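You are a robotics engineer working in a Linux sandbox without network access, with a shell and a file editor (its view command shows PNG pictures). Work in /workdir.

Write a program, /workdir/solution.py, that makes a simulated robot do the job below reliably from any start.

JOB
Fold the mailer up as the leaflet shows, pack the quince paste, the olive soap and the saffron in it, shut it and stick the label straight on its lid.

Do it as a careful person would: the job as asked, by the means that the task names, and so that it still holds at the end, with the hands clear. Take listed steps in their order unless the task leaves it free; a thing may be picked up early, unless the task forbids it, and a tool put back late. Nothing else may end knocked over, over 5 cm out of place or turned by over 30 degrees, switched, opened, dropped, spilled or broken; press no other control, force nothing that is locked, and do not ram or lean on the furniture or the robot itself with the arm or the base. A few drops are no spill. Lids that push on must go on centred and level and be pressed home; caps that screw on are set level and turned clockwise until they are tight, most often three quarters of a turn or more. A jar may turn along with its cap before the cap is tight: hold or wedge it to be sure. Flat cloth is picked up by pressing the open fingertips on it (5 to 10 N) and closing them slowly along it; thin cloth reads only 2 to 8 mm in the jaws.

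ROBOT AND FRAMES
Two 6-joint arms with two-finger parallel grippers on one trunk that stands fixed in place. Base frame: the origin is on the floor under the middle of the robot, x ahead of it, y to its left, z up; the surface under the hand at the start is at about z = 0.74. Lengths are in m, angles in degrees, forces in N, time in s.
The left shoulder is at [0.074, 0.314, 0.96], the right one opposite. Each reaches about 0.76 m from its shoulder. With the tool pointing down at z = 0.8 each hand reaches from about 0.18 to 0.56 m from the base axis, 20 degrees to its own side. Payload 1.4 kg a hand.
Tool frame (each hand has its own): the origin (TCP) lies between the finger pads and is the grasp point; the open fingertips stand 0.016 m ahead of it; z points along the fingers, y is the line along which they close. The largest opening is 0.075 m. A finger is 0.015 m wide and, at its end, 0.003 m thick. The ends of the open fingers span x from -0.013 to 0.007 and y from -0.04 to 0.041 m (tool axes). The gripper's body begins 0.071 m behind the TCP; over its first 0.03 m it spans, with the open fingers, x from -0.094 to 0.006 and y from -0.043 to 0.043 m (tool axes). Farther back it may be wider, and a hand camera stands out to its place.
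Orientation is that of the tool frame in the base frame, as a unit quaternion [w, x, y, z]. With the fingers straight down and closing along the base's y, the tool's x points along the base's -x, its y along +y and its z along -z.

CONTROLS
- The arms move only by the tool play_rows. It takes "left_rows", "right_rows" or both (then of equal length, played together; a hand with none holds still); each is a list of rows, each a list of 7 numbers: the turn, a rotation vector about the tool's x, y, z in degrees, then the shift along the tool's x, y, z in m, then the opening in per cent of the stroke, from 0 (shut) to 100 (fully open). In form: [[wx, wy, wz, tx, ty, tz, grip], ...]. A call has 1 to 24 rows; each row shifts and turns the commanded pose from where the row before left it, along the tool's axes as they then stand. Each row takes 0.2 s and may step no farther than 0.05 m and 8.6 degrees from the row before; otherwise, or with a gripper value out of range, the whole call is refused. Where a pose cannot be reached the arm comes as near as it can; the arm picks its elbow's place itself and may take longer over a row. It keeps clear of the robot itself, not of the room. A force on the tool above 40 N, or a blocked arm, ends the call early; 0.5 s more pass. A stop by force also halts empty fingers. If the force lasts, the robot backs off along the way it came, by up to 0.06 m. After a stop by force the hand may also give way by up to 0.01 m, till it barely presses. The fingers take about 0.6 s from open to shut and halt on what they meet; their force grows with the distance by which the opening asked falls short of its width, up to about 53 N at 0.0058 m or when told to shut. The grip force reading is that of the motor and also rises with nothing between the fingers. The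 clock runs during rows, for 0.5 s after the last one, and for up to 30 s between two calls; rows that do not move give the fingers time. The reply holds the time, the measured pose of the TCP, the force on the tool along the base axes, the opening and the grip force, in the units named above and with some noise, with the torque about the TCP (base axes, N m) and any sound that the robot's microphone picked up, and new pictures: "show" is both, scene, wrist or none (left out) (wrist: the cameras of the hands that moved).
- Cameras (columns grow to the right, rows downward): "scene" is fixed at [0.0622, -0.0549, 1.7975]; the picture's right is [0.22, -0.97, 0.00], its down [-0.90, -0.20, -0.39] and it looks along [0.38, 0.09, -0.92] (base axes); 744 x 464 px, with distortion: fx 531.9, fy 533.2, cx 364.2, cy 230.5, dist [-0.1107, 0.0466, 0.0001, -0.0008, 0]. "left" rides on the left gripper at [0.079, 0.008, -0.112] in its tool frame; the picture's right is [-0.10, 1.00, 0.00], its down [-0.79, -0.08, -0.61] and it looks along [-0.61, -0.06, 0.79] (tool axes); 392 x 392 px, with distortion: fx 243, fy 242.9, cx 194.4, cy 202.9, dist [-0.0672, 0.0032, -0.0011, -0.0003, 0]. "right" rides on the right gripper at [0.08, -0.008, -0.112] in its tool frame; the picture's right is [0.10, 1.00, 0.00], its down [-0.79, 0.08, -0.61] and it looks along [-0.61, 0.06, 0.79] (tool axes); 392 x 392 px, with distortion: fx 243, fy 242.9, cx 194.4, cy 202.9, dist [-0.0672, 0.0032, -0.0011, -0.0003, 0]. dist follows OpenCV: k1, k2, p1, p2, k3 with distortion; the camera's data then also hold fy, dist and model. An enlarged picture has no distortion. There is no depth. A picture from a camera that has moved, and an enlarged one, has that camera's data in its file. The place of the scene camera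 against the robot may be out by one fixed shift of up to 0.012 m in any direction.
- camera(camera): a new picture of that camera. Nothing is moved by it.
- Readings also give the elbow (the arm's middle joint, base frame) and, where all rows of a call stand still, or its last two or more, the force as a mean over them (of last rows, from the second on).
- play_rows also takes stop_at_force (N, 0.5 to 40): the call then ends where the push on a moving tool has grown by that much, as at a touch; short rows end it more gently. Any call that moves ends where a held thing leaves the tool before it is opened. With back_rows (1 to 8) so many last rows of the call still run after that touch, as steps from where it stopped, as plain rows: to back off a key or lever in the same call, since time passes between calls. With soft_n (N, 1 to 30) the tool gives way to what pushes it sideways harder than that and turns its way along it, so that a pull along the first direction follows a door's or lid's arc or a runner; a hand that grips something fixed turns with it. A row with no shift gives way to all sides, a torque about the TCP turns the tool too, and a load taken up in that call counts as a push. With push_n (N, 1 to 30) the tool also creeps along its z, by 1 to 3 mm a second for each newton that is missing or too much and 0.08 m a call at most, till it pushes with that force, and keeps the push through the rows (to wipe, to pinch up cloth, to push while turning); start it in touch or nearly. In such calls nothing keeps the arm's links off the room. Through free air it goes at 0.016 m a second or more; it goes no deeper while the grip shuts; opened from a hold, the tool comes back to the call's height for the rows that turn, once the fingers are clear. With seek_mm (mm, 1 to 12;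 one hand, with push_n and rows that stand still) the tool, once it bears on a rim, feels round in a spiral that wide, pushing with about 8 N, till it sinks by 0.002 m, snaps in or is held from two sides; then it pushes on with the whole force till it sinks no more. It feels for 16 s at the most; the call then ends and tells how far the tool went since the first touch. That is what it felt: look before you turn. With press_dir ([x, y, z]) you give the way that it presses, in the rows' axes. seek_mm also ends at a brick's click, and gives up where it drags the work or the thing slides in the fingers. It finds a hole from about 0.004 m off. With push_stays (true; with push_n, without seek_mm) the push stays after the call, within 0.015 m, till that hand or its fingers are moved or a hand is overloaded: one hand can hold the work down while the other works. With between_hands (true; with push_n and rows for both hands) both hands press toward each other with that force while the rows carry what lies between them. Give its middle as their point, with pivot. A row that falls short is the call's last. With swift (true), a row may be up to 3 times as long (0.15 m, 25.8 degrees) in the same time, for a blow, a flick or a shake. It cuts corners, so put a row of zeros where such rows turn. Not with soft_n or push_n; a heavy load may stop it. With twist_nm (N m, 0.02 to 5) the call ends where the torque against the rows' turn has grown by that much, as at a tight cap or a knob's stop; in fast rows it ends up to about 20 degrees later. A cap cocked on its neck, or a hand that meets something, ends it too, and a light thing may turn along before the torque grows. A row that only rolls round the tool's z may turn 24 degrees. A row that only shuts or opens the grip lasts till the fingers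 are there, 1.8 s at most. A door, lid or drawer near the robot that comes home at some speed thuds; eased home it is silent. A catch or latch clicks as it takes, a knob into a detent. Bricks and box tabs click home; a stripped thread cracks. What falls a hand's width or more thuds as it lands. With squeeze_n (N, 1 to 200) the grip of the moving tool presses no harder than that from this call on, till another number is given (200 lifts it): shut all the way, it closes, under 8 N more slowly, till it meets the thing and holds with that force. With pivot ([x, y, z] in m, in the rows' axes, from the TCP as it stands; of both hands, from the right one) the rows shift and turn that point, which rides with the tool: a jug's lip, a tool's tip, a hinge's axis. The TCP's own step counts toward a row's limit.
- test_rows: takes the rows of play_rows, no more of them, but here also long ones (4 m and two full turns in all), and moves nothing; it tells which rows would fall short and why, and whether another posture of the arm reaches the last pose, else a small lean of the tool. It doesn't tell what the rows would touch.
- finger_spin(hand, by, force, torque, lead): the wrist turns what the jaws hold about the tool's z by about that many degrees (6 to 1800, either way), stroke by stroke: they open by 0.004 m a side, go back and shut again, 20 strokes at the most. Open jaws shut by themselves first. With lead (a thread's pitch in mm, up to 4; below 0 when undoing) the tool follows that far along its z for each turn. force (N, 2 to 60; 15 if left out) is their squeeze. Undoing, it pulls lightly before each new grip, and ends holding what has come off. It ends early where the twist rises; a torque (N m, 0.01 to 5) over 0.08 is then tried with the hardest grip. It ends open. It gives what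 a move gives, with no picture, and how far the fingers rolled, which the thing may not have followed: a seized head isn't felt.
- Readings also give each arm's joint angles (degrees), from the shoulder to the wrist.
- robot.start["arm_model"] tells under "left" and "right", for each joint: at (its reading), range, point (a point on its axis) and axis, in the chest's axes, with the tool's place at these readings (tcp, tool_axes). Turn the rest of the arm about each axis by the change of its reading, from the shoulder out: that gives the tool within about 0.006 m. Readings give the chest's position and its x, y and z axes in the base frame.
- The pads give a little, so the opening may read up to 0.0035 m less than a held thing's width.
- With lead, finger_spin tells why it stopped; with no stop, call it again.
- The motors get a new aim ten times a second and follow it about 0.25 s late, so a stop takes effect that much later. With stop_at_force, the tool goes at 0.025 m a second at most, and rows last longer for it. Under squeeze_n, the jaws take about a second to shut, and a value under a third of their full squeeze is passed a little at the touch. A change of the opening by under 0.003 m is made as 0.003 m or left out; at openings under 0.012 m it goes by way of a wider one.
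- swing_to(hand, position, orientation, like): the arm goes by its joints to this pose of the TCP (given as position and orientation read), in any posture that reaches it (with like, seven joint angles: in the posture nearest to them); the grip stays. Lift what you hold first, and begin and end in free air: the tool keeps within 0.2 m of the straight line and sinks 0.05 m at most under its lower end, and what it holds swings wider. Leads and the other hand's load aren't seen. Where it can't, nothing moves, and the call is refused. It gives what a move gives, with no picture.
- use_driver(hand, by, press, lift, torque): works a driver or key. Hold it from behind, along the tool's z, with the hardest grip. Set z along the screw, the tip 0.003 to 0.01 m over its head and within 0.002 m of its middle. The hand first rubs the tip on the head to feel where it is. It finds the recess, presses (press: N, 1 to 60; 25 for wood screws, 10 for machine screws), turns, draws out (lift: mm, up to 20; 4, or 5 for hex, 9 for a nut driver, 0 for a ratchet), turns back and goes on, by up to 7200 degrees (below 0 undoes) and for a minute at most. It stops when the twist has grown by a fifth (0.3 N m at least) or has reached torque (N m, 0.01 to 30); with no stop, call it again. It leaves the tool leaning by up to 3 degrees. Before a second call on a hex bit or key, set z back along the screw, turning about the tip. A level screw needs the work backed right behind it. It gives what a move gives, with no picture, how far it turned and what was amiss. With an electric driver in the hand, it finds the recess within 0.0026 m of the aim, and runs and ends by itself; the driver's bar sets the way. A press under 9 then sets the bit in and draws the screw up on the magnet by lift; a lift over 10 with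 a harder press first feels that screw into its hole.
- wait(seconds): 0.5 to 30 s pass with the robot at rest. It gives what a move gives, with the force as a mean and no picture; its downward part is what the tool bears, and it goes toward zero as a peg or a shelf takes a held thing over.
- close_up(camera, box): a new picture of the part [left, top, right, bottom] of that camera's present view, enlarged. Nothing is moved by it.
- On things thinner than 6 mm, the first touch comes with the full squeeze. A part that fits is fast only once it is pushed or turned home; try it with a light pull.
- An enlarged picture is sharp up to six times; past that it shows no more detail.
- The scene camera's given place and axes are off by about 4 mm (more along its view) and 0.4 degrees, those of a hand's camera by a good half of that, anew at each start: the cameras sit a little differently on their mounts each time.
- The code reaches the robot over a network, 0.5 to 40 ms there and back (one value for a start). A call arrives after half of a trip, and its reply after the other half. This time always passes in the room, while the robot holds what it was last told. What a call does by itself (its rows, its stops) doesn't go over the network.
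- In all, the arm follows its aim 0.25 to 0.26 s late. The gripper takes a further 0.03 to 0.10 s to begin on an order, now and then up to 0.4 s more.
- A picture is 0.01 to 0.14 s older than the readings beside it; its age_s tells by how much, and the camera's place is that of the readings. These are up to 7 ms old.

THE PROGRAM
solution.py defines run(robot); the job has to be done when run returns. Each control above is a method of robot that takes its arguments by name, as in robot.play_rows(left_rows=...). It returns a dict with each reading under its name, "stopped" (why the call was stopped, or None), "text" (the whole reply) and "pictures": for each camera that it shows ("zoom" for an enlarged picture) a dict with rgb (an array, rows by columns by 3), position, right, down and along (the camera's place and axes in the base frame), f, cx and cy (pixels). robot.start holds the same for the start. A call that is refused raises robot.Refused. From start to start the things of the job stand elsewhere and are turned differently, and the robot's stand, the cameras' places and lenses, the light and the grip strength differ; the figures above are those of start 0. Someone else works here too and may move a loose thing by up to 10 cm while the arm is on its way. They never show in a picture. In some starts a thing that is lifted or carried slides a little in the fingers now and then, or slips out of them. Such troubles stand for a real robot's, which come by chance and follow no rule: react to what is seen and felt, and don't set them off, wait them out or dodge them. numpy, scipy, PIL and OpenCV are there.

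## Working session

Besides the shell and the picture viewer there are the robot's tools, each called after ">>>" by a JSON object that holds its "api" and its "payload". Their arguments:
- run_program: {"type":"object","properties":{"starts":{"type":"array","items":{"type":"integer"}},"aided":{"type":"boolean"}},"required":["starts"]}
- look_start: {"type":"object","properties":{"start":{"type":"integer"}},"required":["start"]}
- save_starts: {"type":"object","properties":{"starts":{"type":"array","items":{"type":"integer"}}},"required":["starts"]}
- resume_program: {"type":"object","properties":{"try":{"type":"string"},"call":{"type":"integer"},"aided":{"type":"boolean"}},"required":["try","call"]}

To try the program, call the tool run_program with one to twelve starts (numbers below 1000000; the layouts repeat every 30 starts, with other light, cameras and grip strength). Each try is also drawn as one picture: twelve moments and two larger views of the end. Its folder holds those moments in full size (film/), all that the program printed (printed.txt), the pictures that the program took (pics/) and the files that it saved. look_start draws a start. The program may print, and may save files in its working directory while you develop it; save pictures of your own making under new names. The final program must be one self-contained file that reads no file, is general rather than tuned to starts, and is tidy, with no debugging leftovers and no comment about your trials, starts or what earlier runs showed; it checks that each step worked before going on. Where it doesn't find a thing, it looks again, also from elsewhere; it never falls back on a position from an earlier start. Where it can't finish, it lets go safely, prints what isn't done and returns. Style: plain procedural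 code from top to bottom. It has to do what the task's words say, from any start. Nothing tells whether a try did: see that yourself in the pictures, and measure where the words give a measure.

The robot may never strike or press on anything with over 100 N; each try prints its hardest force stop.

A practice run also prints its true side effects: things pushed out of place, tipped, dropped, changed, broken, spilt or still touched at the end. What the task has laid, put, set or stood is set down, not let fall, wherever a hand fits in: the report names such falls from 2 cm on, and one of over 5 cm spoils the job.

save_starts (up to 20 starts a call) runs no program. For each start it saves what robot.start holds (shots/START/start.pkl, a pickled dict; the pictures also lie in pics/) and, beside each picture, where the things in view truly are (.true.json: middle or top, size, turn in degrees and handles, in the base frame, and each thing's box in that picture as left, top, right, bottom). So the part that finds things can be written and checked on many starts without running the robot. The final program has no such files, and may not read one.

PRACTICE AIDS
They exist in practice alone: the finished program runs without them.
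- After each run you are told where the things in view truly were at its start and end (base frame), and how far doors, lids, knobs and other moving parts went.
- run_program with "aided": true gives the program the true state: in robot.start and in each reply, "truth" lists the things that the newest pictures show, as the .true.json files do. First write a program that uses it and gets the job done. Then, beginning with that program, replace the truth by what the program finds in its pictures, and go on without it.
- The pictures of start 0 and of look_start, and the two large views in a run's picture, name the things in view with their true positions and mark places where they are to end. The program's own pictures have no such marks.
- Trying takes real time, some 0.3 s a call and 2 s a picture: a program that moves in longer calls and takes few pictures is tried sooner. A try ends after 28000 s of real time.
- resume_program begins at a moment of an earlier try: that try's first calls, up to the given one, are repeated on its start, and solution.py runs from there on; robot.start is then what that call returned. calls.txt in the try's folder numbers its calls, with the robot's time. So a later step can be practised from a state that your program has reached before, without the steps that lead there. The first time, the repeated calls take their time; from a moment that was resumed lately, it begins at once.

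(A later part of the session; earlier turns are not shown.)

```bash
cd /workdir; cat src/6_fold.py
```

```text
# ---------------------------------------------------------------- laying the blank out

WORK_PLACE = level(0.41, 0.10, 0)
ROOM = cv2.distanceTransform(1 - blank_mask(0, 0.4, 0.002), cv2.DIST_L2, 5) * 0.002
FINGERS = np.array([(x, y, -d) for d in np.arange(0, 0.07, 0.002) for x in np.linspace(0.006, -0.008 - 0.67 * d, 5)
                    for y in np.array([-1, 1]) * np.interp(d, [0, 0.03, 0.07], [0.003, 0.007, 0.022])])


def next_place(obstacles):
    """Where one stroke should take the blank: on towards the work place, and clear of the obstacles."""
    def cost(goal):
        cells = [apply(np.linalg.inv(M), obstacles)[:, 1::-1] / 0.002 + 200 for M in between(S["M"], goal, 5)]
        room = np.array([ROOM[tuple(np.int32(np.clip(c, 0, 400)).T)].min() for c in cells])
        distance, angle = apart(goal, WORK_PLACE)
        return 4 * np.maximum(0.02 - room, 0).sum() + distance * np.interp(angle, [10, 40], [1, 0.4]) + 0.003 * angle
    yaw = yaw_of(S["M"])
    turns = np.clip(-yaw, -48, 48) * np.array([1, 0.6, 0.3, 0])
    goals = [level(x, y, yaw + turn) for x in np.arange(0.32, 0.48, 0.015) for y in np.arange(0.0, 0.21, 0.02)
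             for turn in turns]
    return min((goal for goal in goals if apart(S["M"], goal)[0] < 0.13), key=cost)


def drag(goal, force=8):
    """Slides and turns the blank with one fingertip of each hand pressed on it."""
    start, turn = S["M"], yaw_of(np.linalg.inv(S["M"]) @ goal)
    ahead, down, ways = np.clip(0.38 - min(start[0, 3], goal[0, 3]), 0, 0.05), [], []
    for hand in HANDS:
        spot = start[:3, :3].T @ rot(UP, 12 - turn / 2) @ [ahead, -0.095 * SIGN[hand], CARD / 2]
        points = np.array([apply(M, spot) for M in [start, *between(start, goal, 8)]])
        out = (points - shoulder(hand)) * [1, 1, 0]
        lean = max(0.1, 3 * (np.linalg.norm(out, axis=1).max() - 0.44))
        R = tool_axes(lean * unit(out.mean(0)) + 0.1 * SIGN[hand] * Y - UP, -X)
        down.append(resting(frame(R, points[0])))
        ways.append([(resting(frame(R, b)), force * (0.55 * start[:3, :3].T @ unit(b - a) - UP))
                     for a, b in zip(points, points[1:])])
    fly("left", *(raised(T, 0.04) for T in down), gap=0.0)
    go("left", *([T, (T, -force * UP)] for T in down))
    go("left", *ways, step=0.012, hold=2)
    go("left", *([aimed(hand), raised(aimed(hand), 0.04)] for hand in HANDS), step=0.02)
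    park()


def lay_out():
    """Brings the blank to the work place, its lid to the left, and refines the arms' calibration there."""
    obstacles = np.vstack([find_leaflet(), *(rim(*thing) for thing in S["things"].values())])
    find_blank()
    for _ in range(14):
        goal = next_place(obstacles)
        if np.all(np.less(apart(S["M"], goal), (0.015, 8))):
            break
        drag(goal)
        if find_blank() and np.all(np.less(apart(S["M"], WORK_PLACE), (0.03, 10))):
            break
    require(np.all(np.less(apart(S["M"], WORK_PLACE), (0.035, 10))), "the blank can't be brought to the work place")
    for hand in HANDS:
        sight(hand, VIEWS[3:])


# ---------------------------------------------------------------- the front and back walls

def press(hand, spot, pointing, force, via=(0, -0.02, 0.06), camera=-X):
    """Holds the card down with the shut fingers."""
    T = resting(at(spot, pointing, camera))
    fly(hand, shifted(T, via), gap=0.0)
    go(hand, [raised(T, 0.01), T, (raised(T, -0.001), -force * UP)], step=0.015)


def unpress(hand, via=(0, -0.02, 0.07)):
    T = aimed(hand)
    go(hand, [T, raised(T, 0.012), shifted(T, via)], step=0.025)


def against(name, angles, spot, R):
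    """The pose in which the shut fingers just touch the panel's outer face at spot, and the way into that face."""
    F = panel_frames({**S["angles"], **angles})[name]
    points = FINGERS @ (F[:3, :3].T @ R).T + [*spot, 0]
    depth = max(p[2] for p in points if within(name, p)) + CARD / 2
    return S["M"] @ frame(R, apply(F, [*spot, -depth])), F[:3, 2]


def sweep(name, spot, keys, axes, step=8):
    """A way that pushes a panel round its crease; each key is its angle, the force and what `axes` takes."""
    keys, way = np.array(keys, float), []
    for a, b in zip(keys, keys[1:]):
        for angle, force, *attitude in np.linspace(a, b, int(abs(b[0] - a[0]) / step) + 2)[bool(way):]:
            T, inward = against(name, {name: angle}, spot, axes(*attitude))
            way.append((T, force * inward))
    return way


def break_crease(name, along, length, hand="left", angle=55):
    """Lifts a flat flap: one finger pins its crease, the other grips its edge, and the hand rolls over."""
    _, point, axis, _ = PANELS[name]
    out, crease = np.cross(UP, axis), point + along * X
    pointing, arm = -UP - 0.05 * out, S[hand]
    inner = -np.sign(tool_axes(pointing, -X)[:, 1] @ out)

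    def astride(gap, height):
        return finger(at(crease + (gap / 2 - 0.0005) * out + height * UP, pointing, -X), x=-0.001)

    def rolled(degrees):
        load = np.interp(degrees, [20, 45], [1, 0.55]) * (-22 * UP - out)
        return turned(astride(length, 0), crease - 0.002 * out, axis, degrees), load
    wide = min(length + 0.011, STROKE)
    fly(hand, astride(wide - 0.007, 0.03), gap=wide)
    arm["contact"] = np.array([-0.001, 0, 0])
    low = astride(wide - 0.007, 0)
    go(hand, [raised(low, 0.007), raised(low, 0.003), low, (low, -UP), (low, -12 * UP)])
    arm["contact"] = np.array([-0.001, inner * length / 4, 0])
    go(hand, (astride(length, 0), -14 * UP), gap=0.0, squeeze_n=8, hold=2)
    go(hand, rolled(0), squeeze_n=12, hold=2)
    arm["contact"] = np.array([-0.001, inner * (length / 2 + 0.002), 0])
    go(hand, [rolled(b) for b in (0, 3, 6, 9, 12, 14)])
    go(hand, [rolled(b) for b in (14, 14, 17, 20, 23, 26, 30, *np.linspace(35, angle, 4))], squeeze_n=18, hold=3)
    go(hand, turned(astride(length + 0.008, 0.003), crease, axis, angle), gap=STROKE, squeeze_n=200, hold=1)
    arm["contact"] = np.zeros(3)
    fly(hand, turned(astride(length + 0.008, 0.06), crease, axis, angle / 2))
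    stand_by()


def fold(name, usual, least, action, tries=3):
    """Repeats the action till the crease is seen to rest at the least angle; `usual` is where it is looked for."""
    for _ in range(tries):
        if S["angles"].setdefault(name, 0) < least:
            action()
            see({name: usual})
    require(S["angles"][name] >= least, f"the {name} doesn't stay folded")


def lift_flaps():
    """Leaves the front wall and the tuck flap standing off the table, so that a finger can get under them."""
    fold("front", 22, 15, lambda: break_crease("front", -0.045, 0.0643), tries=5)
    fold("tuck", 20, 14, lambda: break_crease("tuck", 0.0, 0.0589), tries=5)


def behind_back(radius, angle, force, inward=0.0, steep=0.55):
    """The left fingers at this radius and angle from the back wall's crease, pushing round it."""
    r = rot(X, angle) @ Y
    return at([0.02, 0.054, 0] + radius * r, [0.4, -0.75, -steep], -X), force * np.cross(X, r) - inward * r


def tuck_grip(back, tuck, radius=0.033, lid=0.0):
    """The left hand's pose that pinches the tuck flap from its free edge."""
    F = panel_frames({"back": back, "lid": lid, "tuck": tuck})["tuck"]
    return S["M"] @ F @ frame(tool_axes([0.5, -0.87, 0], -X), [-0.015, 0.2237 + radius, 0])


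def pinch_tuck():
    back, lid, tuck = (S["angles"].get(name, 0.0) for name in ("back", "lid", "tuck"))
    end = tuck_grip(back, 30, lid=lid)
    way = [frame(end[:3, :3], tuck_grip(back, tuck, radius, lid)[:3, 3]) for radius in (0.095, 0.07, 0.052)]
    fly("left", raised(way[0], 0.015), gap=0.026)
    go("left", [way[0], way[1], (way[2], NO_FORCE, 0.026), (end, NO_FORCE, 0.018)], hold=1)
    go("left", end, gap=0.0, squeeze_n=200, hold=1)
    require(opening("left") > 0.001, "the tuck flap is not between the fingers")


def raise_back():
    """Draws the tuck flap up and pulls the lid taut by it, so that only the back wall's crease gives."""
    def drawn(angle, pull=0.0, bend=0.0, gap=0.0):
        r = rot(X, angle) @ Y
        return tuck_grip(angle, np.interp(angle, [0, 60], [30, 5])), pull * r + bend * np.cross(X, r), gap
    start = max(S["angles"].get("back", 0.0) + 0.6 * S["angles"].get("lid", 0.0), 0.0)
    press("right", (-0.02, 0.025, CARD / 2), [0.15, 0.4, -0.9], 20)
    pinch_tuck()
    go("left", [drawn(start, 3), drawn(start + 4, 5, 0.5), *(drawn(a, 5, 1.7) for a in np.linspace(start + 12, 102, 10))],
       (aimed("right"), -20 * UP - 2 * Y), step=0.016, hold=3)
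    require(opening("left") > 0.001, "the tuck flap has left the fingers")
    go("left", [drawn(90, 1, 0.7), drawn(75, 0, 0.3), drawn(55)], step=0.025)
    go("left", [drawn(55, gap=0.02)] * 2 + [backed(drawn(55)[0], 0.045)], step=0.02)
    S["angles"].update(back=52, lid=0, tuck=15)


def crease_back():
    """Bends the back wall far over, so that it springs back to upright."""
    fly("left", behind_back(0.25, 33, 0, 0, 0.4)[0], gap=0.0)
    go("left", [behind_back(0.14, 28, 0, 0, 0.3), behind_back(0.054, 36, 0, 0, 0.3)], step=0.025)
    if S["right"]["push"].any():
        unpress("right", (0, -0.03, 0.02))
    else:
        fly("right", at([-0.04, -0.06, 0.09], [0.45, 0.7, -0.63], -X))
    press("right", (-0.04, -0.03, CARD / 2), [0.45, 0.7, -0.63], 14, (0, -0.005, 0.02))
    go("left", [behind_back(*key) for key in ((0.054, 80, 2.5, 1, 0.4), (0.054, 100, 4.5, 1, 0.55), (0.055, 115, 4.5, 1, 0.8),
                                              (0.055, 125, 4.5, 1, 0.8), (0.055, 132, 4.5, 1, 0.8))])
    go("left", [behind_back(0.057, 138, 8, 1, 0.8), behind_back(0.057, 147, 16, -2, 0.9)], (aimed("right"), -6 * UP),
       step=0.004, hold=3)
    for force in (20, 24, 28):
        go("left", behind_back(0.057, 150, force, -3, 0.9), hold=5)
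        if fingertip("left")[2] < 0.027:
            break
    pause(4)
    go("left", [behind_back(0.055, angle, force, 0, 0.7)
                for angle, force in ((140, 4), (125, 2), (110, 1), (95, 0), (80, 0), (70, 0))], step=0.012)
    go("left", backed(aimed("left"), 0.08), step=0.03)
    unpress("right")
    stand_by()


def fold_back_wall():
    S["angles"] = {"back": 0, "lid": 0, **S["angles"]}
    if S["angles"]["back"] < 42:
        if S["angles"]["back"] + S["angles"]["lid"] < 8:
            lift_flaps()
        raise_back()
    crease_back()
    see({"back": 88, "lid": -12, "tuck": 15, "left back ear": -35, "right back ear": -35})
    require(S["angles"]["back"] > 65, "the back wall doesn't stay up")


def pass_the_lid():
    """Takes the left hand over the upright lid if it is behind it."""
    if fingertip("left")[1] > 0.12:
        fly("left", [at([-0.1, 0.22, 0.27], [0.5, -0.2, -0.8], -X), at([-0.1, -0.01, 0.25], [0.5, 0, -0.8], -X)])


def push_front_wall(top=148):
    """Holds the floor down and bends the front wall far over, so that it springs back to upright."""
    def way(keys, step=8):
        return sweep("front", (0.05, -0.108), keys, lambda y, z: tool_axes([0.1, y, z], -X), step)
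    start, steep, flat = S["angles"]["front"], (0.57, -0.82), (0.75, -0.66)
    pass_the_lid()
    press("left", (-0.035, 0.018, CARD / 2), [0.4, 0.08, -0.85], 22)
    rising = way([(start, 0, *steep), (start + 20, 3.5, *steep), (max(70, start + 30), 4.5, *steep), (133, 4.5, *flat)], 6)
    fly("right", shifted(rising[0][0], [0, -0.015, 0.05]), gap=0.0)
    go("right", [shifted(rising[0][0], -0.014 * Y), rising[0][0]], step=0.012)
    go("right", rising)
    go("right", way([(133, 4.5, *flat), (140, 9, *flat), (top, 18, *flat)], 4), (aimed("left"), -10 * UP), hold=3)
    pause(3)
    go("right", way([(top, 14, *flat), (138, 4, *flat), (100, 0, *flat), (65, 0, *flat)], 15), step=0.012)
    go("right", backed(aimed("right"), 0.07), step=0.03)
    unpress("left", (0, -0.02, 0.1))
    fly("left", at([-0.13, -0.01, 0.26], [0.5, 0, -0.8], -X), standby("right"), hold=1)


def fold_front_wall():
    S["angles"].update({"left front ear": -28, "right front ear": -28})
    fold("front", 86, 68, push_front_wall, tries=2)


# ---------------------------------------------------------------- holding and carrying the mailer

def pinch(hand, x=0.055, lean=0.6, wall=88, height=0.036):
    """Takes hold of the front wall, which the hand will keep at the angle `wall` once the mailer is set down."""
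    s = SIGN[hand]

    def grip(angle):
        return panel_frames({"front": angle})["front"] @ frame(tool_axes([-s * lean, 1, 0], s * X), [s * x, -0.054 - height, 0])
    loose = grip(S["angles"]["front"])
    fly(hand, shifted(S["M"] @ loose, [0, -0.007, 0.06]), gap=0.034)
    go(hand, S["M"] @ loose, step=0.015)
    go(hand, S["M"] @ loose, gap=0.0, squeeze_n=200, hold=1)
    require(opening(hand) > 0.001, "the front wall is not between the fingers")
    S["held"], S["angles"]["front"] = (hand, loose, grip(wall)), wall


def follow():
    """Takes the mailer's pose from the hand that holds it."""
    hand, _, firm = S["held"]
    T = pose(hand)
    yaw = yaw_of(T @ np.linalg.inv(firm))
    S["M"] = level(*(T[:3, 3] - rot(UP, yaw) @ firm[:3, 3])[:2], yaw)


def carry(goal, rise=0.01):
    """Carries the mailer just clear of the table and holds it down at the goal."""
    hand, loose, firm = S["held"]
    way = [raised(M @ loose, rise) for M in [S["M"], *between(S["M"], goal, 8)]]
    go(hand, [aimed(hand), *way, goal @ loose, (goal @ firm, -8 * UP)], step=0.015, turn=6, hold=1)
    require(opening(hand) > 0.001, "the mailer has left the fingers")
    follow()


def let_go():
    hand, _, firm = S["held"]
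    go(hand, S["M"] @ firm)
    go(hand, aimed(hand), gap=0.019, hold=1)
    go(hand, backed(aimed(hand), 0.06), step=0.025)
    S["held"] = None


def hand_over(hand, goal, **grip):
    """Lets the mailer go, looks where it stands, takes it with this hand and sets it down at the goal."""
    if S["held"]:
        let_go()
    stand_by()
    see()
    pinch(hand, **grip)
    carry(goal)


def turn_to_robot():
    pass_the_lid()
    pinch("left", 0.045, 0.35)
    carry(level(0.42, 0.15, -98))


# ---------------------------------------------------------------- the ears and the side walls

def leaning(s, outward, back, camera):
    """Tool axes for the mailer's side s: the hand leans outward and to the back; camera is that one's bearing."""
    mirror = np.array([s, 1, 1])
    return tool_axes(-mirror * [*np.tan(np.radians([outward, back])), 1], mirror * (rot(UP, camera) @ X))


def push_ear(hand, wall):
    """Bends an ear far in, so that it springs back to square."""
    s, name = SIGN[hand], f"{hand} {wall} ear"
    start = S["angles"][name]
    if wall == "back":
        spot, first = (0.124 * s, 0.071), (50, -5, 272) if start < 10 else (48, -30, 250)
        keys = [(20, 2, 52, -10, 260), (45, 2.3, 48, -30, 250), (65, 2.5, 45, -38, 250), (100, 2.6, 38, -48, 250),
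                (125, 2.7, 36, -50, 258), (155, 2.8, 30, -50, 268)]
    else:
        spot, first = (0.125 * s, -0.087), (34, -7, 330)
        keys = [(20, 2, *first), (65, 2.3, *first), (110, 2.3, *first), (150, 2.3, *first)]
    forth = [(start - 18, 0, *first), (start, 0, *first), *(key for key in keys if key[0] > start + 10)]
    back = [keys[-1], *((angle, 0, *attitude) for angle, _, *attitude in keys[-2::-1] if angle > 60)]
    way = sweep(name, spot, forth, lambda *attitude: leaning(s, *attitude))
    fly(hand, shifted(backed(way[0][0], 0.035), [0.01 * s, 0, 0.03]), gap=0.0)
    go(hand, way[0][0], step=0.02)
    go(hand, way, step=0.01, feel=hand)
    pause(2)
    go(hand, sweep(name, spot, back, lambda *attitude: leaning(s, *attitude), 15), step=0.015)
    go(hand, backed(aimed(hand), 0.06), step=0.03)
    fly(hand, standby(hand), hold=1)


def fold_ears(hand):
    ears = [f"{hand} {wall} ear" for wall in ("back", "front")]
    see({ear: S["angles"][ear] for ear in ears})
    for ear in ears:
        fold(ear, 87, 66, lambda: push_ear(hand, ear.split()[1]), tries=2)


def stand_back_wall_up(hand):
    """Draws the lid forward by its wing; the back wall has to be upright for a side to close over its ear."""
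    s, start = SIGN[hand], np.clip(S["angles"]["back"] + S["angles"]["lid"] / 2 - 12, 60, 72)
    way = [against(f"{hand} wing", {"back": angle, "lid": -10}, (0.127 * s, 0.178), leaning(s, 54, -18, 284))[0]
           for angle in np.linspace(start, 90, 5)]
    fly(hand, shifted(way[0], [0.035 * s, 0, 0.02]), gap=0.0)
    go(hand, way, step=0.015, hold=1)
    go(hand, [way[0], shifted(way[0], [0.035 * s, 0, 0.02])], step=0.012)


def roll_side(hand):
    """Tips the mailer to get under its side flap, pushes that up, and rolls it in over the ears with open jaws."""
    s, (holder, loose, firm) = SIGN[hand], S["held"]

    def tip(x, z, lean, force=(0, 0), gap=0.0, y=-0.008):
        R = leaning(s, lean, np.interp(lean, [15, 45], [-26, -15]), np.interp(lean, [40, 48], [270, 290]))
        T = finger(S["M"] @ frame(R, [s * x, y, z]), y=-np.sign(R[0, 1]) * s * gap / 2)
        return T, np.array([s * force[0], 0, force[1]]), gap

    def circling(centre, radius, angle, lean, force, gap=0.0, back=0.0):
        c, d = cos_sin(angle)
        return tip(centre[0] + radius * c, centre[1] + radius * d, lean, (-force * d - back, force * c), gap)

    def rolled(angle, lean, back=4):
        radius = np.interp(angle, [160, 220], [0.04, 0.046])
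        gap = (0.008 - radius * cos_sin(angle)[0]) / cos_sin(lean)[0]
        return circling((0.088, 0.067), radius, angle, lean, 4, min(gap, STROKE), back)

    def tipped(angle):
        return turned(S["M"] @ firm, -0.093 * s * X, -s * Y, angle), -6 * UP
    outer, bent = S["angles"].get(f"{hand} outer", 0), sum(S["angles"].get(f"{hand} {part}", 0) for part in ("top", "inner"))
    rising = [((0.093, 0), 0.104, angle, lean, 1.2, gap)
              for angle, lean, gap in ((38, 48, 0), (50, 48, 0), (62, 48, 0), (72, 47, 0.03), (82, 45, 0.06), (92, 44, STROKE))]
    over = [((0.089, 0.067), 0.04, angle, 44, force, STROKE) for angle, force in ((105, 2), (120, 3), (135, 3.5), (150, 4))]
    if bent > 70:
        rising, over = [], [((0.089 + out, 0.067 + out / 3), 0.04, 150, 44, 0, STROKE) for out in (0.06, 0.03)] + over[-1:]
        fly(hand, raised(circling(*over[0])[0], 0.03), gap=STROKE)
    elif outer > 28:
        fly(hand, tip(0.26, 0.04, 48)[0], gap=0.0)
        go(hand, tip(0.195, 0.025, 48), step=0.015)
    else:
        fly(hand, tip(0.24, 0.046, 48, y=-0.022)[0], gap=0.0)
        go(holder, [tipped(angle) for angle in (0, 5, 10, 16)], step=0.015, hold=1)
        go(hand, tip(0.198, 0.042, 48, y=-0.015), step=0.015)
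        go(hand, [tip(0.194, 0.046, 48, (0, 0.5)), tip(0.192, 0.05, 48, (0, 1)), tip(0.19, 0.053, 48, (-0.5, 1.2)),
                  tip(0.187, 0.055, 48, (-0.5, 1.2))],
           [tipped(11), tipped(7), tipped(3), (S["M"] @ firm, s * X - 10 * UP)], step=0.003)
    follow()
    rising, over = ([circling(*key) for key in keys] for keys in (rising, over))
    go(hand, rising + over, (S["M"] @ firm, 2 * s * X - 11 * UP), step=0.006, feel=hand)
    go(hand, [rolled(*key) for key in ((162, 44, 1), (174, 42, 2), (186, 38, 3), (198, 31), (210, 24), (222, 16), (235, 8, 3))],
       step=0.005)


def latch_side(hand):
    """Squeezes the rolled side upright, then draws it down in a light grip till its tabs click into their slots."""
    s, clicks = SIGN[hand], S["clicks"]

    def jaws(z, force, gap, lean=0):
        place = [s * (0.0947 - max(gap, 0.01) / 2), -0.008, z]
        return S["M"] @ frame(leaning(s, lean, -26, 270), place), -s * X * (gap > 0.015) - force * UP, gap
    go(hand, jaws(0.014, 2, 0.037), (aimed(OTHER[hand]), -12 * UP), step=0.004, hold=1, squeeze_n=200)
    pause(3)
    moves = [([jaws(0.015, -0.5, gap)], 200) for gap in np.arange(0.0305, 0.014, -0.0031)]
    for lean in (0, -8) * 5:
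        moves += [([jaws(0.017, 0, 0)] * 3, 200), ([jaws(0.017, 0, 0.014)] * 2 + [jaws(0.034, 0, 0.014)], 200),
                  ([jaws(0.034, 0, 0)] * 4 + [jaws(0.034, 4, 0), jaws(0.018, 5, 0, lean)], 4)]
    for way, squeeze in moves:
        if S["clicks"] == clicks:
            go(hand, way, step=0.003, hold=1, squeeze_n=squeeze)
    free = jaws(0.02, 0, 0)[0]
    go(hand, [(free, NO_FORCE, 0.026)] * 3 + [raised(free, 0.072)], step=0.025, squeeze_n=200)
    fly(hand, standby(hand), hold=1)
    require(S["clicks"] > clicks, f"the {hand} side's tabs don't click")


def fold_side(hand, goal, **grip):
    """Folds the ears of one side in and rolls the side over them, while the other hand holds the mailer at the goal."""
    if hand in S["latched"]:
        return
    hand_over(OTHER[hand], goal, **grip)
    if S["angles"].get(f"{hand} outer", 0) < 28:
        fold_ears(hand)
    stand_back_wall_up(hand)
    S["angles"].update({f"{hand} {part}": S["angles"].get(f"{hand} {part}", 0) for part in ("outer", "top", "inner")})
    roll_side(hand)
    S["angles"].update({f"{hand} outer": 52, f"{hand} top": 54, f"{hand} inner": 62})
    latch_side(hand)
    S["latched"].append(hand)
    S["angles"].update({"back": 90, "front": 90, f"{hand} front ear": 90, f"{hand} back ear": 90,
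                        f"{hand} outer": 90, f"{hand} top": 80, f"{hand} inner": 99})


def fold_right_side():
    fold_side("right", level(0.42, 0.15, -98))


def fold_left_side():
    fold_side("left", level(0.42, 0.11, -86), x=0.045, wall=90)
```

```bash
cd /workdir; cat src/7_close.py; cat dev2/build.py; cat dev2/hooks.py; cat dev2/ed.py; cat /tmp/g
```

```text
# ---------------------------------------------------------------- packing and shutting

LID_HINGE = np.array([0.053, 0.065])
LID_LENGTH = 0.1047


def pack_cartons():
    """The quince paste pushes the soap over to the left, and the saffron pushes both."""
    hand_over("right", level(0.40, 0.10, -92), x=0.045, wall=90)
    let_go()
    park()
    for name, xs in zip(CARTONS, ((-0.032,), (0.026, 0.002), (0.052, 0.045))):
        if not inside(name):
            S["things"].update({"mailer": (S["M"], (0.19, 0.115, 0.066)),
                                "lid": (S["M"] @ shift(0.075 * Y), (0.28, 0.04, 0.23))})
            pack(name, xs)


def push_wing(hand):
    """Pushes a wing in with one finger and squeezes it flat on the lid, so that it springs back to square."""
    s, held = SIGN[hand], aimed(OTHER[hand])
    lid = panel_frames({"back": 91, "lid": -12})["lid"]
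    R = tool_axes([-s * cos_sin(50)[1], -cos_sin(50)[0], 0], s * X)

    def tip(angle, gap, force=0.0):
        (c, d), radius = cos_sin(angle), np.interp(angle, [60, 90], [0.04, 0.042])
        depth = radius * d + np.interp(angle, [0, 20, 50, 90, 140], [-0.005, 0.004, 0.002, 0.001, 0.004])
        point = [s * (0.0865 + radius * c + 0.0015 * d), np.interp(angle, [40, 80], [0.166, 0.176]), depth - gap / 2]
        return S["M"] @ lid @ frame(R, point), lid[:3, :3] @ [-s * force * d, 0, force * c], gap
    start = tip(-25, 0.02)[0]
    fly(hand, shifted(backed(start, 0.03), [0.01 * s, 0, 0.02]), gap=0.02)
    go(hand, start, (held, -16 * UP), step=0.02)
    go(hand, [tip(-5, 0.02), tip(10, 0.03, 2), tip(25, 0.045, 3), tip(45, 0.06, 2.5)], step=0.006, feel=hand)
    go(hand, [tip(angle, 0.07, 1.9) for angle in (58, 72, 85, 100, 115, 130)], feel=hand)
    go(hand, [tip(140, 0.056, 1.5), (S["M"] @ lid @ frame(R, [0.046 * s, 0.178, 0.005]), -s * X, 0.0)], step=0.003, hold=3,
       squeeze_n=200)
    pause(3)
    go(hand, [tip(140, 0.056)] + [tip(angle, 0.07) for angle in (120, 100, 80)])
    go(hand, shifted(backed(aimed(hand), 0.04), [0.02 * s, 0, 0.02]), (held, -8 * UP), step=0.03)
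    fly(hand, standby(hand), hold=1)


def fold_wings():
    for hand, goal, grip in (("left", level(0.41, 0.07, -78), dict(x=0.045)),
                             ("right", level(0.41, 0.10, -98), dict(x=0.04, lean=1.1, height=0.045))):
        if S["angles"].get(f"{hand} wing", 0) < 86:
            hand_over(OTHER[hand], goal, wall=89.5, **grip)
            see()
            fold(f"{hand} wing", 98, 86, lambda: push_wing(hand), tries=2)


def on_tuck(lid, tuck, x=0.04, radius=0.038):
    """The right hand's pose that pinches the tuck flap from its right corner."""
    c, d = cos_sin(42)
    F = panel_frames({"back": 91, "lid": lid, "tuck": tuck})["tuck"]
    return S["M"] @ F @ frame(tool_axes([-d, -c, 0], X), [x, 0.2237 + radius, 0])


def bend_tuck():
    """Pinches the tuck flap and rolls it in past square; the right hand keeps it there."""
    start = on_tuck(-12, 18)
    fly("right", backed(start, 0.07), gap=0.052)
    go("right", start, step=0.02)
    go("right", start, gap=0.0, squeeze_n=200, hold=1)
    require(opening("right") > 0.001, "the tuck flap is not between the fingers")
    go("right", [(on_tuck(np.interp(angle, [18, 80], [-12, -21]), angle), np.interp(angle, [18, 50], [0, 1]) * (2 * Y - 6 * UP))
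                 for angle in np.linspace(18, 108, 13)[1:]], step=0.01, turn=6)


def ridge_axes(lid):
    return leaning(-1, 45, np.interp(lid, [-20, 0, 25, 50, 62, 80, 90], [10, 7, -6, -22, -25, 0, 5]), 0)


def astride_ridge(lid, tuck, radius, force, extra=0.0):
    """The left jaws over the ridge of lid and tuck flap: one finger on the flap at this radius, one behind the lid."""
    m, n, R = np.array(cos_sin(lid)), np.array(cos_sin(lid + tuck)), ridge_axes(lid)
    p = LID_HINGE + LID_LENGTH * np.array([-m[1], m[0]]) + radius * np.array([-n[1], n[0]]) + CARD / 2 * n
    gap = min(((LID_HINGE - p) @ m + CARD / 2) / abs(R[1:, 1] @ m) + extra, STROKE)
    return finger(S["M"] @ frame(R, [-0.012, *p]), 0.006, -np.sign(R[1, 1]) * gap / 2), np.array([0, *force]), gap


def on_lid(lid, force, gap=0.044):
    """The left hand's rear finger on the lid near the ridge."""
    m, R = np.array(cos_sin(lid)), ridge_axes(lid)
    p = LID_HINGE + (LID_LENGTH - 0.033) * np.array([-m[1], m[0]]) + CARD / 2 * m
    return finger(S["M"] @ frame(R, [-0.012, *p]), 0.006, np.sign(R[1, 1]) * gap / 2), -force * UP, gap


def take_over_tuck():
    """The left jaws come down over the ridge and keep the flap bent, and the right hand leaves."""
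    first = astride_ridge(-17, 106, 0.047, (0, 0), 0.016)
    fly("left", [S["M"] @ frame(leaning(-1, 40, -12, 0), [-0.1, -0.02, 0.2]), shifted(first[0], [-0.03, 0, 0.025])], gap=0.068)
    go("left", [first, astride_ridge(-17, 110, 0.047, (0.2, -4), 0.008)])
    go("right", aimed("right"))
    go("right", aimed("right"), gap=0.012, hold=1)
    go("right", [on_tuck(-21, 105, 0.05, 0.07), on_tuck(-21, 95, 0.08, 0.085)], step=0.015)
    fly("right", standby("right"))


def lower_lid():
    """Swings the lid down till the tuck flap is inside the front wall, and presses it home."""
    go("left", [astride_ridge(*key) for key in (
        (-10, 114, 0.047, (0.5, -4.8), 0.002), (0, 114, 0.047, (0.6, -4.6)), (12, 114, 0.047, (0.6, -4.5)),
        (25, 114, 0.047, (1, -4.5)), (38, 114, 0.047, (1.2, -4.2)), (50, 114, 0.047, (1.5, -4)),
        (56, 114, 0.046, (1.5, -4)), (63, 114, 0.044, (1.5, -4.2)))], step=0.005, hold=1)
    go("left", [on_lid(72, 4.5), on_lid(80, 4.5), on_lid(90, 5)], step=0.004)
    go("left", on_lid(90, 10), hold=5)
    end = on_lid(90, 0)[0]
    go("left", [end, raised(end, 0.01), shifted(end, [0, -0.02, 0.09])])
    stand_by()


def shut_lid():
    if S["held"] and S["held"][0] == "left":
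        carry(level(0.41, 0.10, -90))
    else:
        hand_over("left", level(0.41, 0.10, -90), x=0.04, lean=1.1, wall=89.5, height=0.045)
    see()
    bend_tuck()
    let_go()
    take_over_tuck()
    lower_lid()
    S["angles"]["tuck"] = 88
    see({"lid": 88})
    require(S["angles"]["lid"] > 84, "the lid doesn't stay shut")


# ---------------------------------------------------------------- the label

LABEL_PLACE = np.array([0.019, 0.0, 0.064])


def label_grip(pitch, turn):
    """The hand's pose on the label's free end, in the label's frame: the jaws' plane is pitched, the hand turned in it."""
    return frame(rot(X, -pitch) @ rot(UP, turn) @ tool_axes(Y, X), [0, -0.029, 0.003])


def laying(turn, slope, pitch, height=0.0):
    """The hand's pose with the label's far end over its place on the lid and its near end raised by the slope."""
    far = LABEL_PLACE + [0, 0.042, height]
    return S["M"] @ frame(label_grip(pitch, turn)[:3, :3], far + rot(X, -slope) @ (-0.071 * Y))


def label_near(L, least):
    """The label's pose if the scene camera shows that share of it near L, else None."""
    seen = fit_thing("label", scene_of(apply(L, corners(SIZES["label"])), 0.04), L, least)
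    return seen and seen[0]


def take_label():
    """Pinches the end that overhangs the feeder and peels the label off; returns the hand's turn on it."""
    L = find("label")
    grips = [(pitch, turn) for pitch in (30, 40, 50) for turn in (-15, 0, -25, 15)]
    usable = [grip for grip in grips if fits("right", L @ label_grip(*grip), 0.03, but=["label", "feeder"])
              and best_joints("right", laying(grip[1], 8, 30))[1] < 0.5]
    pitch, turn = usable[0] if usable else min(grips, key=lambda grip: best_joints("right", L @ label_grip(*grip))[1])

    def moved(back, up):
        return L @ shift([0, -back, up]) @ label_grip(pitch, turn)
    fly("right", [moved(0.02, 0.1), moved(0.03, 0.03)], gap=0.034)
    go("right", [moved(0.022, 0), moved(0, 0)], step=0.01, hold=1)
    go("right", moved(0, 0), gap=0.0, squeeze_n=15, hold=2)
    go("right", [moved(-0.003, 0.012), moved(-0.008, 0.03), moved(-0.01, 0.055)], step=0.004)
    go("right", moved(0, 0.11), step=0.015)
    fly("right", laying(turn, 30, 30, 0.05))
    require(label_near(L, 0.75) is None, "the label stays on its feeder")
    return turn


def lay_label(turn):
    """Lays the label down from its far end on; the left hand keeps it there while the right slides off the glue."""
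    go("right", laying(turn, 30, 30, 0.015), hold=3)
    drooping = hinge(-0.029 * Y, X, -4)
    due = S["M"] @ shift(LABEL_PLACE + [0, 0.042, 0.015]) @ hinge(0 * X, X, -30) @ shift(-0.042 * Y) @ drooping
    seen, mend = label_near(due, 0.55), np.eye(4)
    if seen is not None:
        mend = level(*due[:2, 3], yaw_of(due)) @ np.linalg.inv(level(*seen[:2, 3], yaw_of(seen)))
    say('label', off(due, true_pose()), off(seen, true_pose()), 'true', off(true_pose('label'), true_pose()), D['truth']['label']['foot_top_z'], D['truth']['label']['tilt'])
    go("right", mend @ laying(turn, 30, 30, 0.008), hold=1)
    go("right", [mend @ laying(turn, slope, max(slope, 26)) for slope in (30, 20, 12, 8)], step=0.004, hold=1)
    press("left", LABEL_PLACE + 0.016 * Y, [0.6, -0.25, -0.8], 7, (0, 0, 0.04), camera=0.3 * Y - X)
    end = aimed("right")
    go("right", end, gap=0.006, hold=2)
    go("right", [shifted(end, [0, -0.016, 0.002]), shifted(end, [0, -0.026, 0.004])], step=0.004)
    go("right", [shifted(end, [0, -0.028, 0.03]), shifted(end, [0.1, -0.01, 0.06])], step=0.02)
    fly("right", parked("right"))
    unpress("left", (0, 0, 0.025))


def press_label():
    """Dabs the label down along its whole length."""
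    def over(y, height):
        return finger(at(LABEL_PLACE + [0, y, height], [0.05, 0.25, -1], -Y), x=0.006)
    fly("left", over(0.012, 0.02), gap=0.03)
    for y in (0.012, -0.001, -0.013, -0.025, -0.037, 0.025, 0.037):
        go("left", [over(y, 0.008), over(y, 0.002), over(y, 0), *[(over(y, -0.001), -8 * UP)] * 3, over(y, 0), over(y, 0.008)],
           step=0.012)
    go("left", over(0, 0.05), step=0.02)
    park()


def stick_label():
    place = S["M"] @ shift(LABEL_PLACE)
    if label_near(place, 0.6) is None:
        lay_label(take_label())
    press_label()
    seen = label_near(place, 0.6)
    if seen is None:
        fly("left", standby("left"), hold=1)
        seen, _ = fit_thing("label", snapshot("left"), place, 0.6) or (None, None)
        park()
    require(seen is not None, "the label is not on the lid")
    say('label at', off(seen, true_pose()), 'true', off(true_pose('label'), true_pose()))
    require(apart(seen, place)[1] < 6, "the label is askew")


"""python3 dev2/build.py            -> the plain program in solution.py (and dev2/prog.py)
python3 dev2/build.py 'code' [RUN N] -> program + hooks; code runs in place of run()'s body (steps(a,b) runs steps)."""
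import sys,glob,textwrap
src='\n\n'.join(open(f).read().strip('\n')+'\n' for f in sorted(glob.glob('/workdir/src/[0-9]*.py')))
open('/workdir/dev2/prog.py','w').write(src)
if len(sys.argv)>1:
    if sys.argv[1]=='-': sys.exit()
    src+='\n\n'+open('/workdir/dev2/hooks.py').read()+f'\nRESUME={tuple(sys.argv[2:])!r}\n\ndef experiment():\n'+textwrap.indent(sys.argv[1],'    ')+'\n'
open('/workdir/solution.py','w').write(src)
# ================= development hooks
import re as _re, sys as _sys, pickle as _pk, traceback as _tb, time as _time, functools as _ft
D = dict(mis=-1, n=0, truth={}, gauge=np.eye(4), log=[], shots=[], cheat=False, depth=0, fresh=[])
_NAMES = {"front wall": "front", "back wall": "back", "lid": "lid", "tuck flap": "tuck"}
for _s in HANDS:
    for _a, _b in (("front ear", "front ear"), ("back ear", "back ear"), ("lid wing", "wing"), ("outer wall", "outer"), ("wall top", "top"), ("inner wall", "inner")):
        _NAMES[f"{_s} {_a}"] = f"{_s} {_b}"
def _short(k): return ''.join(w[0] for w in k.split()).upper() if ' ' in k else k[:2]
def say(*a): print(*a, file=D['out'])
def true_angles(): return {_NAMES[k[7:]]: t["now"] for k, t in D["truth"].items() if "now" in t and k[7:] in _NAMES}
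def true_pose(name="mailer"):
    t = D["truth"].get(name)
    if t is None: return None
    z = TABLE + CARD / 2 if name == "mailer" else t["centre"][2] - t["size"][2] / 2
    return D["gauge"] @ level(*t["centre"][:2], t["yaw"], z)
def fmt(T): return 'None' if T is None else f"({T[0,3]*1000:.0f},{T[1,3]*1000:.0f},{yaw_of(T):.1f})"
def off(A, B):
    if A is None or B is None: return '-'
    E = np.linalg.inv(B) @ A
    return f"[{E[0,3]*1000:.1f},{E[1,3]*1000:.1f},{yaw_of(E):.1f}]"
def state():
    M = true_pose()
    return f"M{fmt(M)} t{D['truth'].get('mailer',{}).get('tilt')} mine{off(S['M'], M)} " + ' '.join(f"{_short(k)}{v:.0f}" for k, v in sorted(true_angles().items()) if abs(v) > 1.5)
_call = call
def call(name, **kw):
    r = _call(name, **kw)
    D["n"] += 1
    if name == "test_rows":
        if "fall short" in r["text"]: say(f"  ?? {D['n']} {[f.name + ':' + str(f.lineno) for f in _tb.extract_stack()[-5:-2]]} " + _re.sub(r"(, \d+)+ ", "..", r["text"])[:200])
        return r
    if "truth" in r:
        D["truth"].update({t["name"]: t for t in r["truth"]}); D["fresh"] = [t["name"] for t in r["truth"]]
    stack = [f.name for f in _tb.extract_stack() if f.filename == say.__code__.co_filename and f.name not in ('call', 'drive', 'go', 'fly', 'wrapper', 'run', 'experiment', 'steps', '<lambda>', 'traced', 'attempt')]
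    line = next((f.lineno for f in _tb.extract_stack()[::-1] if f.name == stack[-1]), 0) if stack else 0
    if "left_position" in r:
        Mi = np.linalg.inv(S["M"]); s = f"{D['n']} {r.get('time_s', 0):.0f}s {stack[-1] if stack else ''}:{line}"
        for h in HANDS:
            if h + "_rows" in kw:
                T, A = pose(h), aimed(h)
                s += f" |{h[0]} p{np.round(apply(Mi, T[:3, 3]) * 1000).astype(int).tolist()} e{np.round(Mi[:3, :3] @ (T[:3, 3] - A[:3, 3]) * 1000).astype(int).tolist()} F{np.round(Mi[:3, :3] @ r[h + '_ft_force']).astype(int).tolist()} g{r[h + '_opening'] * 1000:.0f}" + (f"/{r[h + '_grasp_force']:.0f}" if r[h + '_grasp_force'] > 2 else '')
        s = s.replace(', ', ',')
        if "truth" in r: s += ' |' + state()
        heard = [l for l in r["text"].splitlines() if "heard" in l.lower()]
        if r.get("stopped") or "out of reach" in r["text"] or heard:
            note = f"  !! {D['n']} {stack[-1] if stack else ''}:{line} {r.get('stopped') or ''} {' '.join(heard)} " + ' '.join(l for l in r['text'].splitlines() if 'out of reach' in l)[:200]
            s += '\n' + note
            if "held thing" not in note: say(note[:260])
        print(s, file=D['calls'])
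        D["log"].append(dict(n=D["n"], fn=stack, line=line, q={h: joints(h) for h in HANDS}, aim={h: S[h]["aim"] for h in HANDS}, gap={h: r[h + "_opening"] for h in HANDS},
                             F={h: r[h + "_ft_force"] for h in HANDS}, errors={h: S[h]["errors"] for h in HANDS}, M=S["M"], true=true_pose(), angles=true_angles(), mine=dict(S["angles"])))
    return r
_snapshot = snapshot
def snapshot(camera, box=None):
    pic = _snapshot(camera, box)
    stack = [f.name for f in _tb.extract_stack() if f.filename == say.__code__.co_filename and f.name not in ('wrapper', 'run', 'experiment', 'steps', '<lambda>', 'snapshot')]
    D["shots"].append(dict(n=D["n"], fn=stack, pic={k: (cv2.imencode('.png', v)[1] if k == 'rgb' else v) for k, v in pic.items() if k != 'log'}, truth=dict(D["truth"]), fresh=D["fresh"], gauge=D["gauge"],
                           M=S["M"], angles=dict(S["angles"]), q={h: joints(h) for h in HANDS}, tip={h: pose(h) for h in HANDS}, gap={h: opening(h) for h in HANDS}, held=S["held"], ask=D.get("ask"),
                           things=dict(S["things"])))
    return pic
def checkpoint():
    _pk.dump(({k: v for k, v in S.items() if k != "robot" and k not in HANDS}, {h: {**S[h], "sightings": S[h]["sightings"] if not S["angles"] else []} for h in HANDS},
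              {k: D[k] for k in ("n", "truth", "gauge")}), open(f"S{D['n']}.pkl", "wb"))
def _wrap(name, save):
    f = globals()[name]
    @_ft.wraps(f)
    def wrapper(*a, **kw):
        if save and not __import__('os').path.exists(f"S{D['n']}.pkl"): checkpoint()
        n0, t0 = D["n"], S["reply"].get("time_s", 0)
        args = ','.join(fmt(x) if isinstance(x, np.ndarray) and x.shape == (4, 4) else str(x) for x in a if not callable(x))
        D["depth"] += 1
        try:
            r = f(*a, **kw)
        except Trouble as e:
            say(f"{'.' * D['depth']}{name}({args}) @{n0}-{D['n']} TROUBLE {e} {state()}"); raise
        finally:
            D["depth"] -= 1
        extra = state()
        if name == "find": extra = f"{fmt(r)} off{off(r, true_pose(a[0]))}" + ('' if S["things"][a[0]][1] == SIZES[a[0]] else ' STANDS')
        if name in ("pick", "shove", "stow"):
            t = D["truth"].get(a[0]); extra = f"{r} " + (f"{fmt(true_pose(a[0]))} in box{off(true_pose(a[0]), true_pose())} z{t['centre'][2]} t{t['tilt']}" if t else '')
        if name in ("take_label", "lay_label", "press_label"):
            t = D["truth"].get("label"); extra += f" label{off(true_pose('label'), true_pose())} z{t['foot_top_z']} t{t['tilt']}" if t else ''
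        if name == "sight": extra = f"{len(S[a[0]]['sightings'])} views miss{np.round(calibrate(a[0]), 1)} err{np.round(S[a[0]]['errors'][:6], 1)} {np.round(S[a[0]]['errors'][6:9] * 1000)}"; args = a[0]
        say(f"{'.' * (D['depth'] + 1)}{name}({args}) @{n0}-{D['n']} {S['reply'].get('time_s', 0):.0f}s {extra}")
        return r
    globals()[name] = wrapper
_find_blank = find_blank
def find_blank():
    r = _find_blank()
    if "mailer" in D["truth"] and not D.get("gauged"):
        D["gauge"] = np.eye(4); D["gauge"] = S["M"] @ np.linalg.inv(true_pose()); D["gauged"] = True
    return r
_see = see
def see(creases={}, **kw):
    D["ask"] = dict(creases)
    n0 = len(D["shots"]); M0 = S["M"]
    if S["held"]: follow(); M0 = S["M"]
    held = S["held"]
    try: _see(creases)
    finally:
        ta = true_angles()
        say('.' * (D['depth'] + 1) + f"see @{D['n']} {''.join(s['pic']['camera'][0] for s in D['shots'][n0:])} {off(M0, true_pose())}->{off(S['M'], true_pose())} m{D['mis']:.2f} " + ' '.join(f"{'*' * (k in creases)}{_short(k)}{v:.0f}/{ta.get(k, np.nan):.0f}" for k, v in S["angles"].items() if k in creases or abs(v - ta.get(k, v)) > 6))
    if D["cheat"]:
        S["M"] = true_pose(); S["M"] = level(*S["M"][:2, 3], yaw_of(S["M"])); S["held"] = held
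        S["angles"].update({k: ta.get(k, v) for k, v in S["angles"].items()})
_mismatch = mismatch
def mismatch(*a):
    D["mis"] = _mismatch(*a); return D["mis"]
for _n in ("sight find shove pick drag break_crease raise_back crease_back push_front_wall pinch carry hand_over push_ear stand_back_wall_up roll_side latch_side "
           "withdraw stow pack push_wing bend_tuck take_over_tuck lower_lid take_label lay_label press_label").split():
    if _n in globals(): _wrap(_n, _n not in ("find", "sight", "pick"))
def steps(a=0, b=99, cheat=None):
    if cheat is not None: D["cheat"] = cheat
    for k, (step, name) in list(enumerate(STEPS))[a:b]:
        checkpoint(); say(f"== {k} {step.__name__} @{D['n']} {S['reply'].get('time_s', 0):.0f}s real {_time.time() - D['t0']:.0f}s cpu {_time.process_time():.0f}s")
        def traced():
            try: step()
            except Trouble as e:
                say("FAIL", e, [f"{f.name}:{f.lineno}" for f in _tb.extract_tb(e.__traceback__) if f.name not in ('wrapper', 'traced', 'require')], f"@{D['n']}"); checkpoint()
                scene_of(apply(S["M"], corners([0.4, 0.4, 0.2])), 0); raise
        if not attempt(traced, D.get("tries", 3)): raise Trouble("gave up")
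def run(robot):
    D.update(out=open("log.txt", "w", buffering=1), calls=open("calls_log.txt", "w", buffering=1), t0=_time.time(), n=0, log=[], shots=[], truth={}, gauge=np.eye(4), gauged=False)
    np.set_printoptions(precision=1, suppress=True)
    if not RESUME: begin(robot)
    else:
        S["robot"] = robot
        cands = [_pk.load(open(f"/workdir/runs/{a}/S{b}.pkl", "rb")) for a, b in zip(RESUME[::2], RESUME[1::2])]
        s, arms, d = min(cands, key=lambda c: np.abs(np.array(c[0]["reply"]["chest position"]) - robot.start.get("chest position", 0)).sum() * 1000 + sum(np.abs(np.array(c[0]["reply"][h + "_joint angles"]) - robot.start.get(h + "_joint angles", 0)).sum() for h in HANDS) + abs(c[0]["reply"]["time_s"] - robot.start.get("time_s", 0)))
        S.update({'clicks': 0, 'latched': [], **s}); S.update(arms); D.update(d, gauged=True)
    try:
        experiment()
    except Trouble as e:
        say("TROUBLE", e, [f"{f.name}:{f.lineno}" for f in _tb.extract_tb(e.__traceback__) if f.name not in ('wrapper', 'run', 'experiment', 'steps', 'require')])
        try:
            scene_of(apply(S["M"], corners([0.4, 0.4, 0.2])), 0); [snapshot(h) for h in HANDS]
        except Exception: pass
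    except Exception:
        say(_tb.format_exc()[-900:])
    finally:
        checkpoint(); say(f"== end @{D['n']} {S['reply'].get('time_s', 0):.0f}s real {_time.time() - D['t0']:.0f}s cpu {_time.process_time():.0f}s", state())
        _pk.dump(D["log"], open("log.pkl", "wb")); _pk.dump(D["shots"], open("shots.pkl", "wb"))
_drive = drive
def drive(paths, hold=0, **options):
    n = D.get("fine")
    if not n: return _drive(paths, hold, **options)
    total = max(map(len, paths.values()))
    for k in range(0, total, n):
        _drive({h: p[min(k, len(p) - 1):k + n] for h, p in paths.items()}, hold if k + n >= total else 0, **options)
_print = print
def print(*a, file=None):
    _print(*a, file=file) if file else _print('PRINT', str(a[0])[:150], file=D['out'])
def probe_limits(hand):
    q0 = np.array([-20.0 * SIGN[hand], 20, 90, 40, 80, 0]); out = []
    def ok(q):
        qs = [*np.linspace(read_joints(hand), q0, 8)[1:], *np.linspace(q0, q, 17)[1:]]
        poses = [S[hand]["command"], *(chain(hand, q)[0] for q in qs)]
        moves = [np.linalg.inv(a) @ b for a, b in zip(poses, poses[1:])]
        t = call("test_rows", **{hand + "_rows": [[float(v) for v in (*rotvec(m[:3, :3]), *m[:3, 3], 100)] for m in moves]})["text"]
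        return "fall short" not in t
    o = D['out']; D['out'] = open('/dev/null', 'w')
    for j, lim in ((3, 88), (5, 118), (5, -118), (4, 2), (2, 2)):
        a, b = q0[j], lim + 8 * np.sign(lim - q0[j])
        for _ in range(7):
            q = q0.copy(); q[j] = (a + b) / 2
            a, b = (q[j], b) if ok(q) else (a, q[j])
        out.append((j, round(a, 1)))
    D['out'] = o; say('limits', hand, out, S[hand]["errors"][:6])
def edit(p,*pairs):
    p='/workdir/src/'+p if '/' not in p else p
    s=open(p).read()
    for a,b in pairs:
        if s.count(a)!=1: print('FAILED',p,s.count(a),repr(a[:70]))
        else: s=s.replace(a,b)
    open(p,'w').write(s)
def cut(p,a,b,new):
    p='/workdir/src/'+p if '/' not in p else p
    s=open(p).read(); i=s.find(a); j=s.find(b,i+1) if b else len(s)
    if min(i,j)<0: print('FAILED cut',p,a,b)
    else: open(p,'w').write(s[:i]+new+s[j:])
#!/bin/bash
# /tmp/g run a b [sed-expr] : compact calls
awk -v a=$2 -v b=$3 '($1>=a && $1<=b)|| ($2>=a && $2<=b && $1=="!!")' /workdir/runs/$1/calls_log.txt | grep -v " pause:" | sed -E "s/ mine\S+//; s/ [0-9]+s ([a-z_]+):/ \1:/; ${4:-s/zzz//}" | cut -c1-${5:-190}
```

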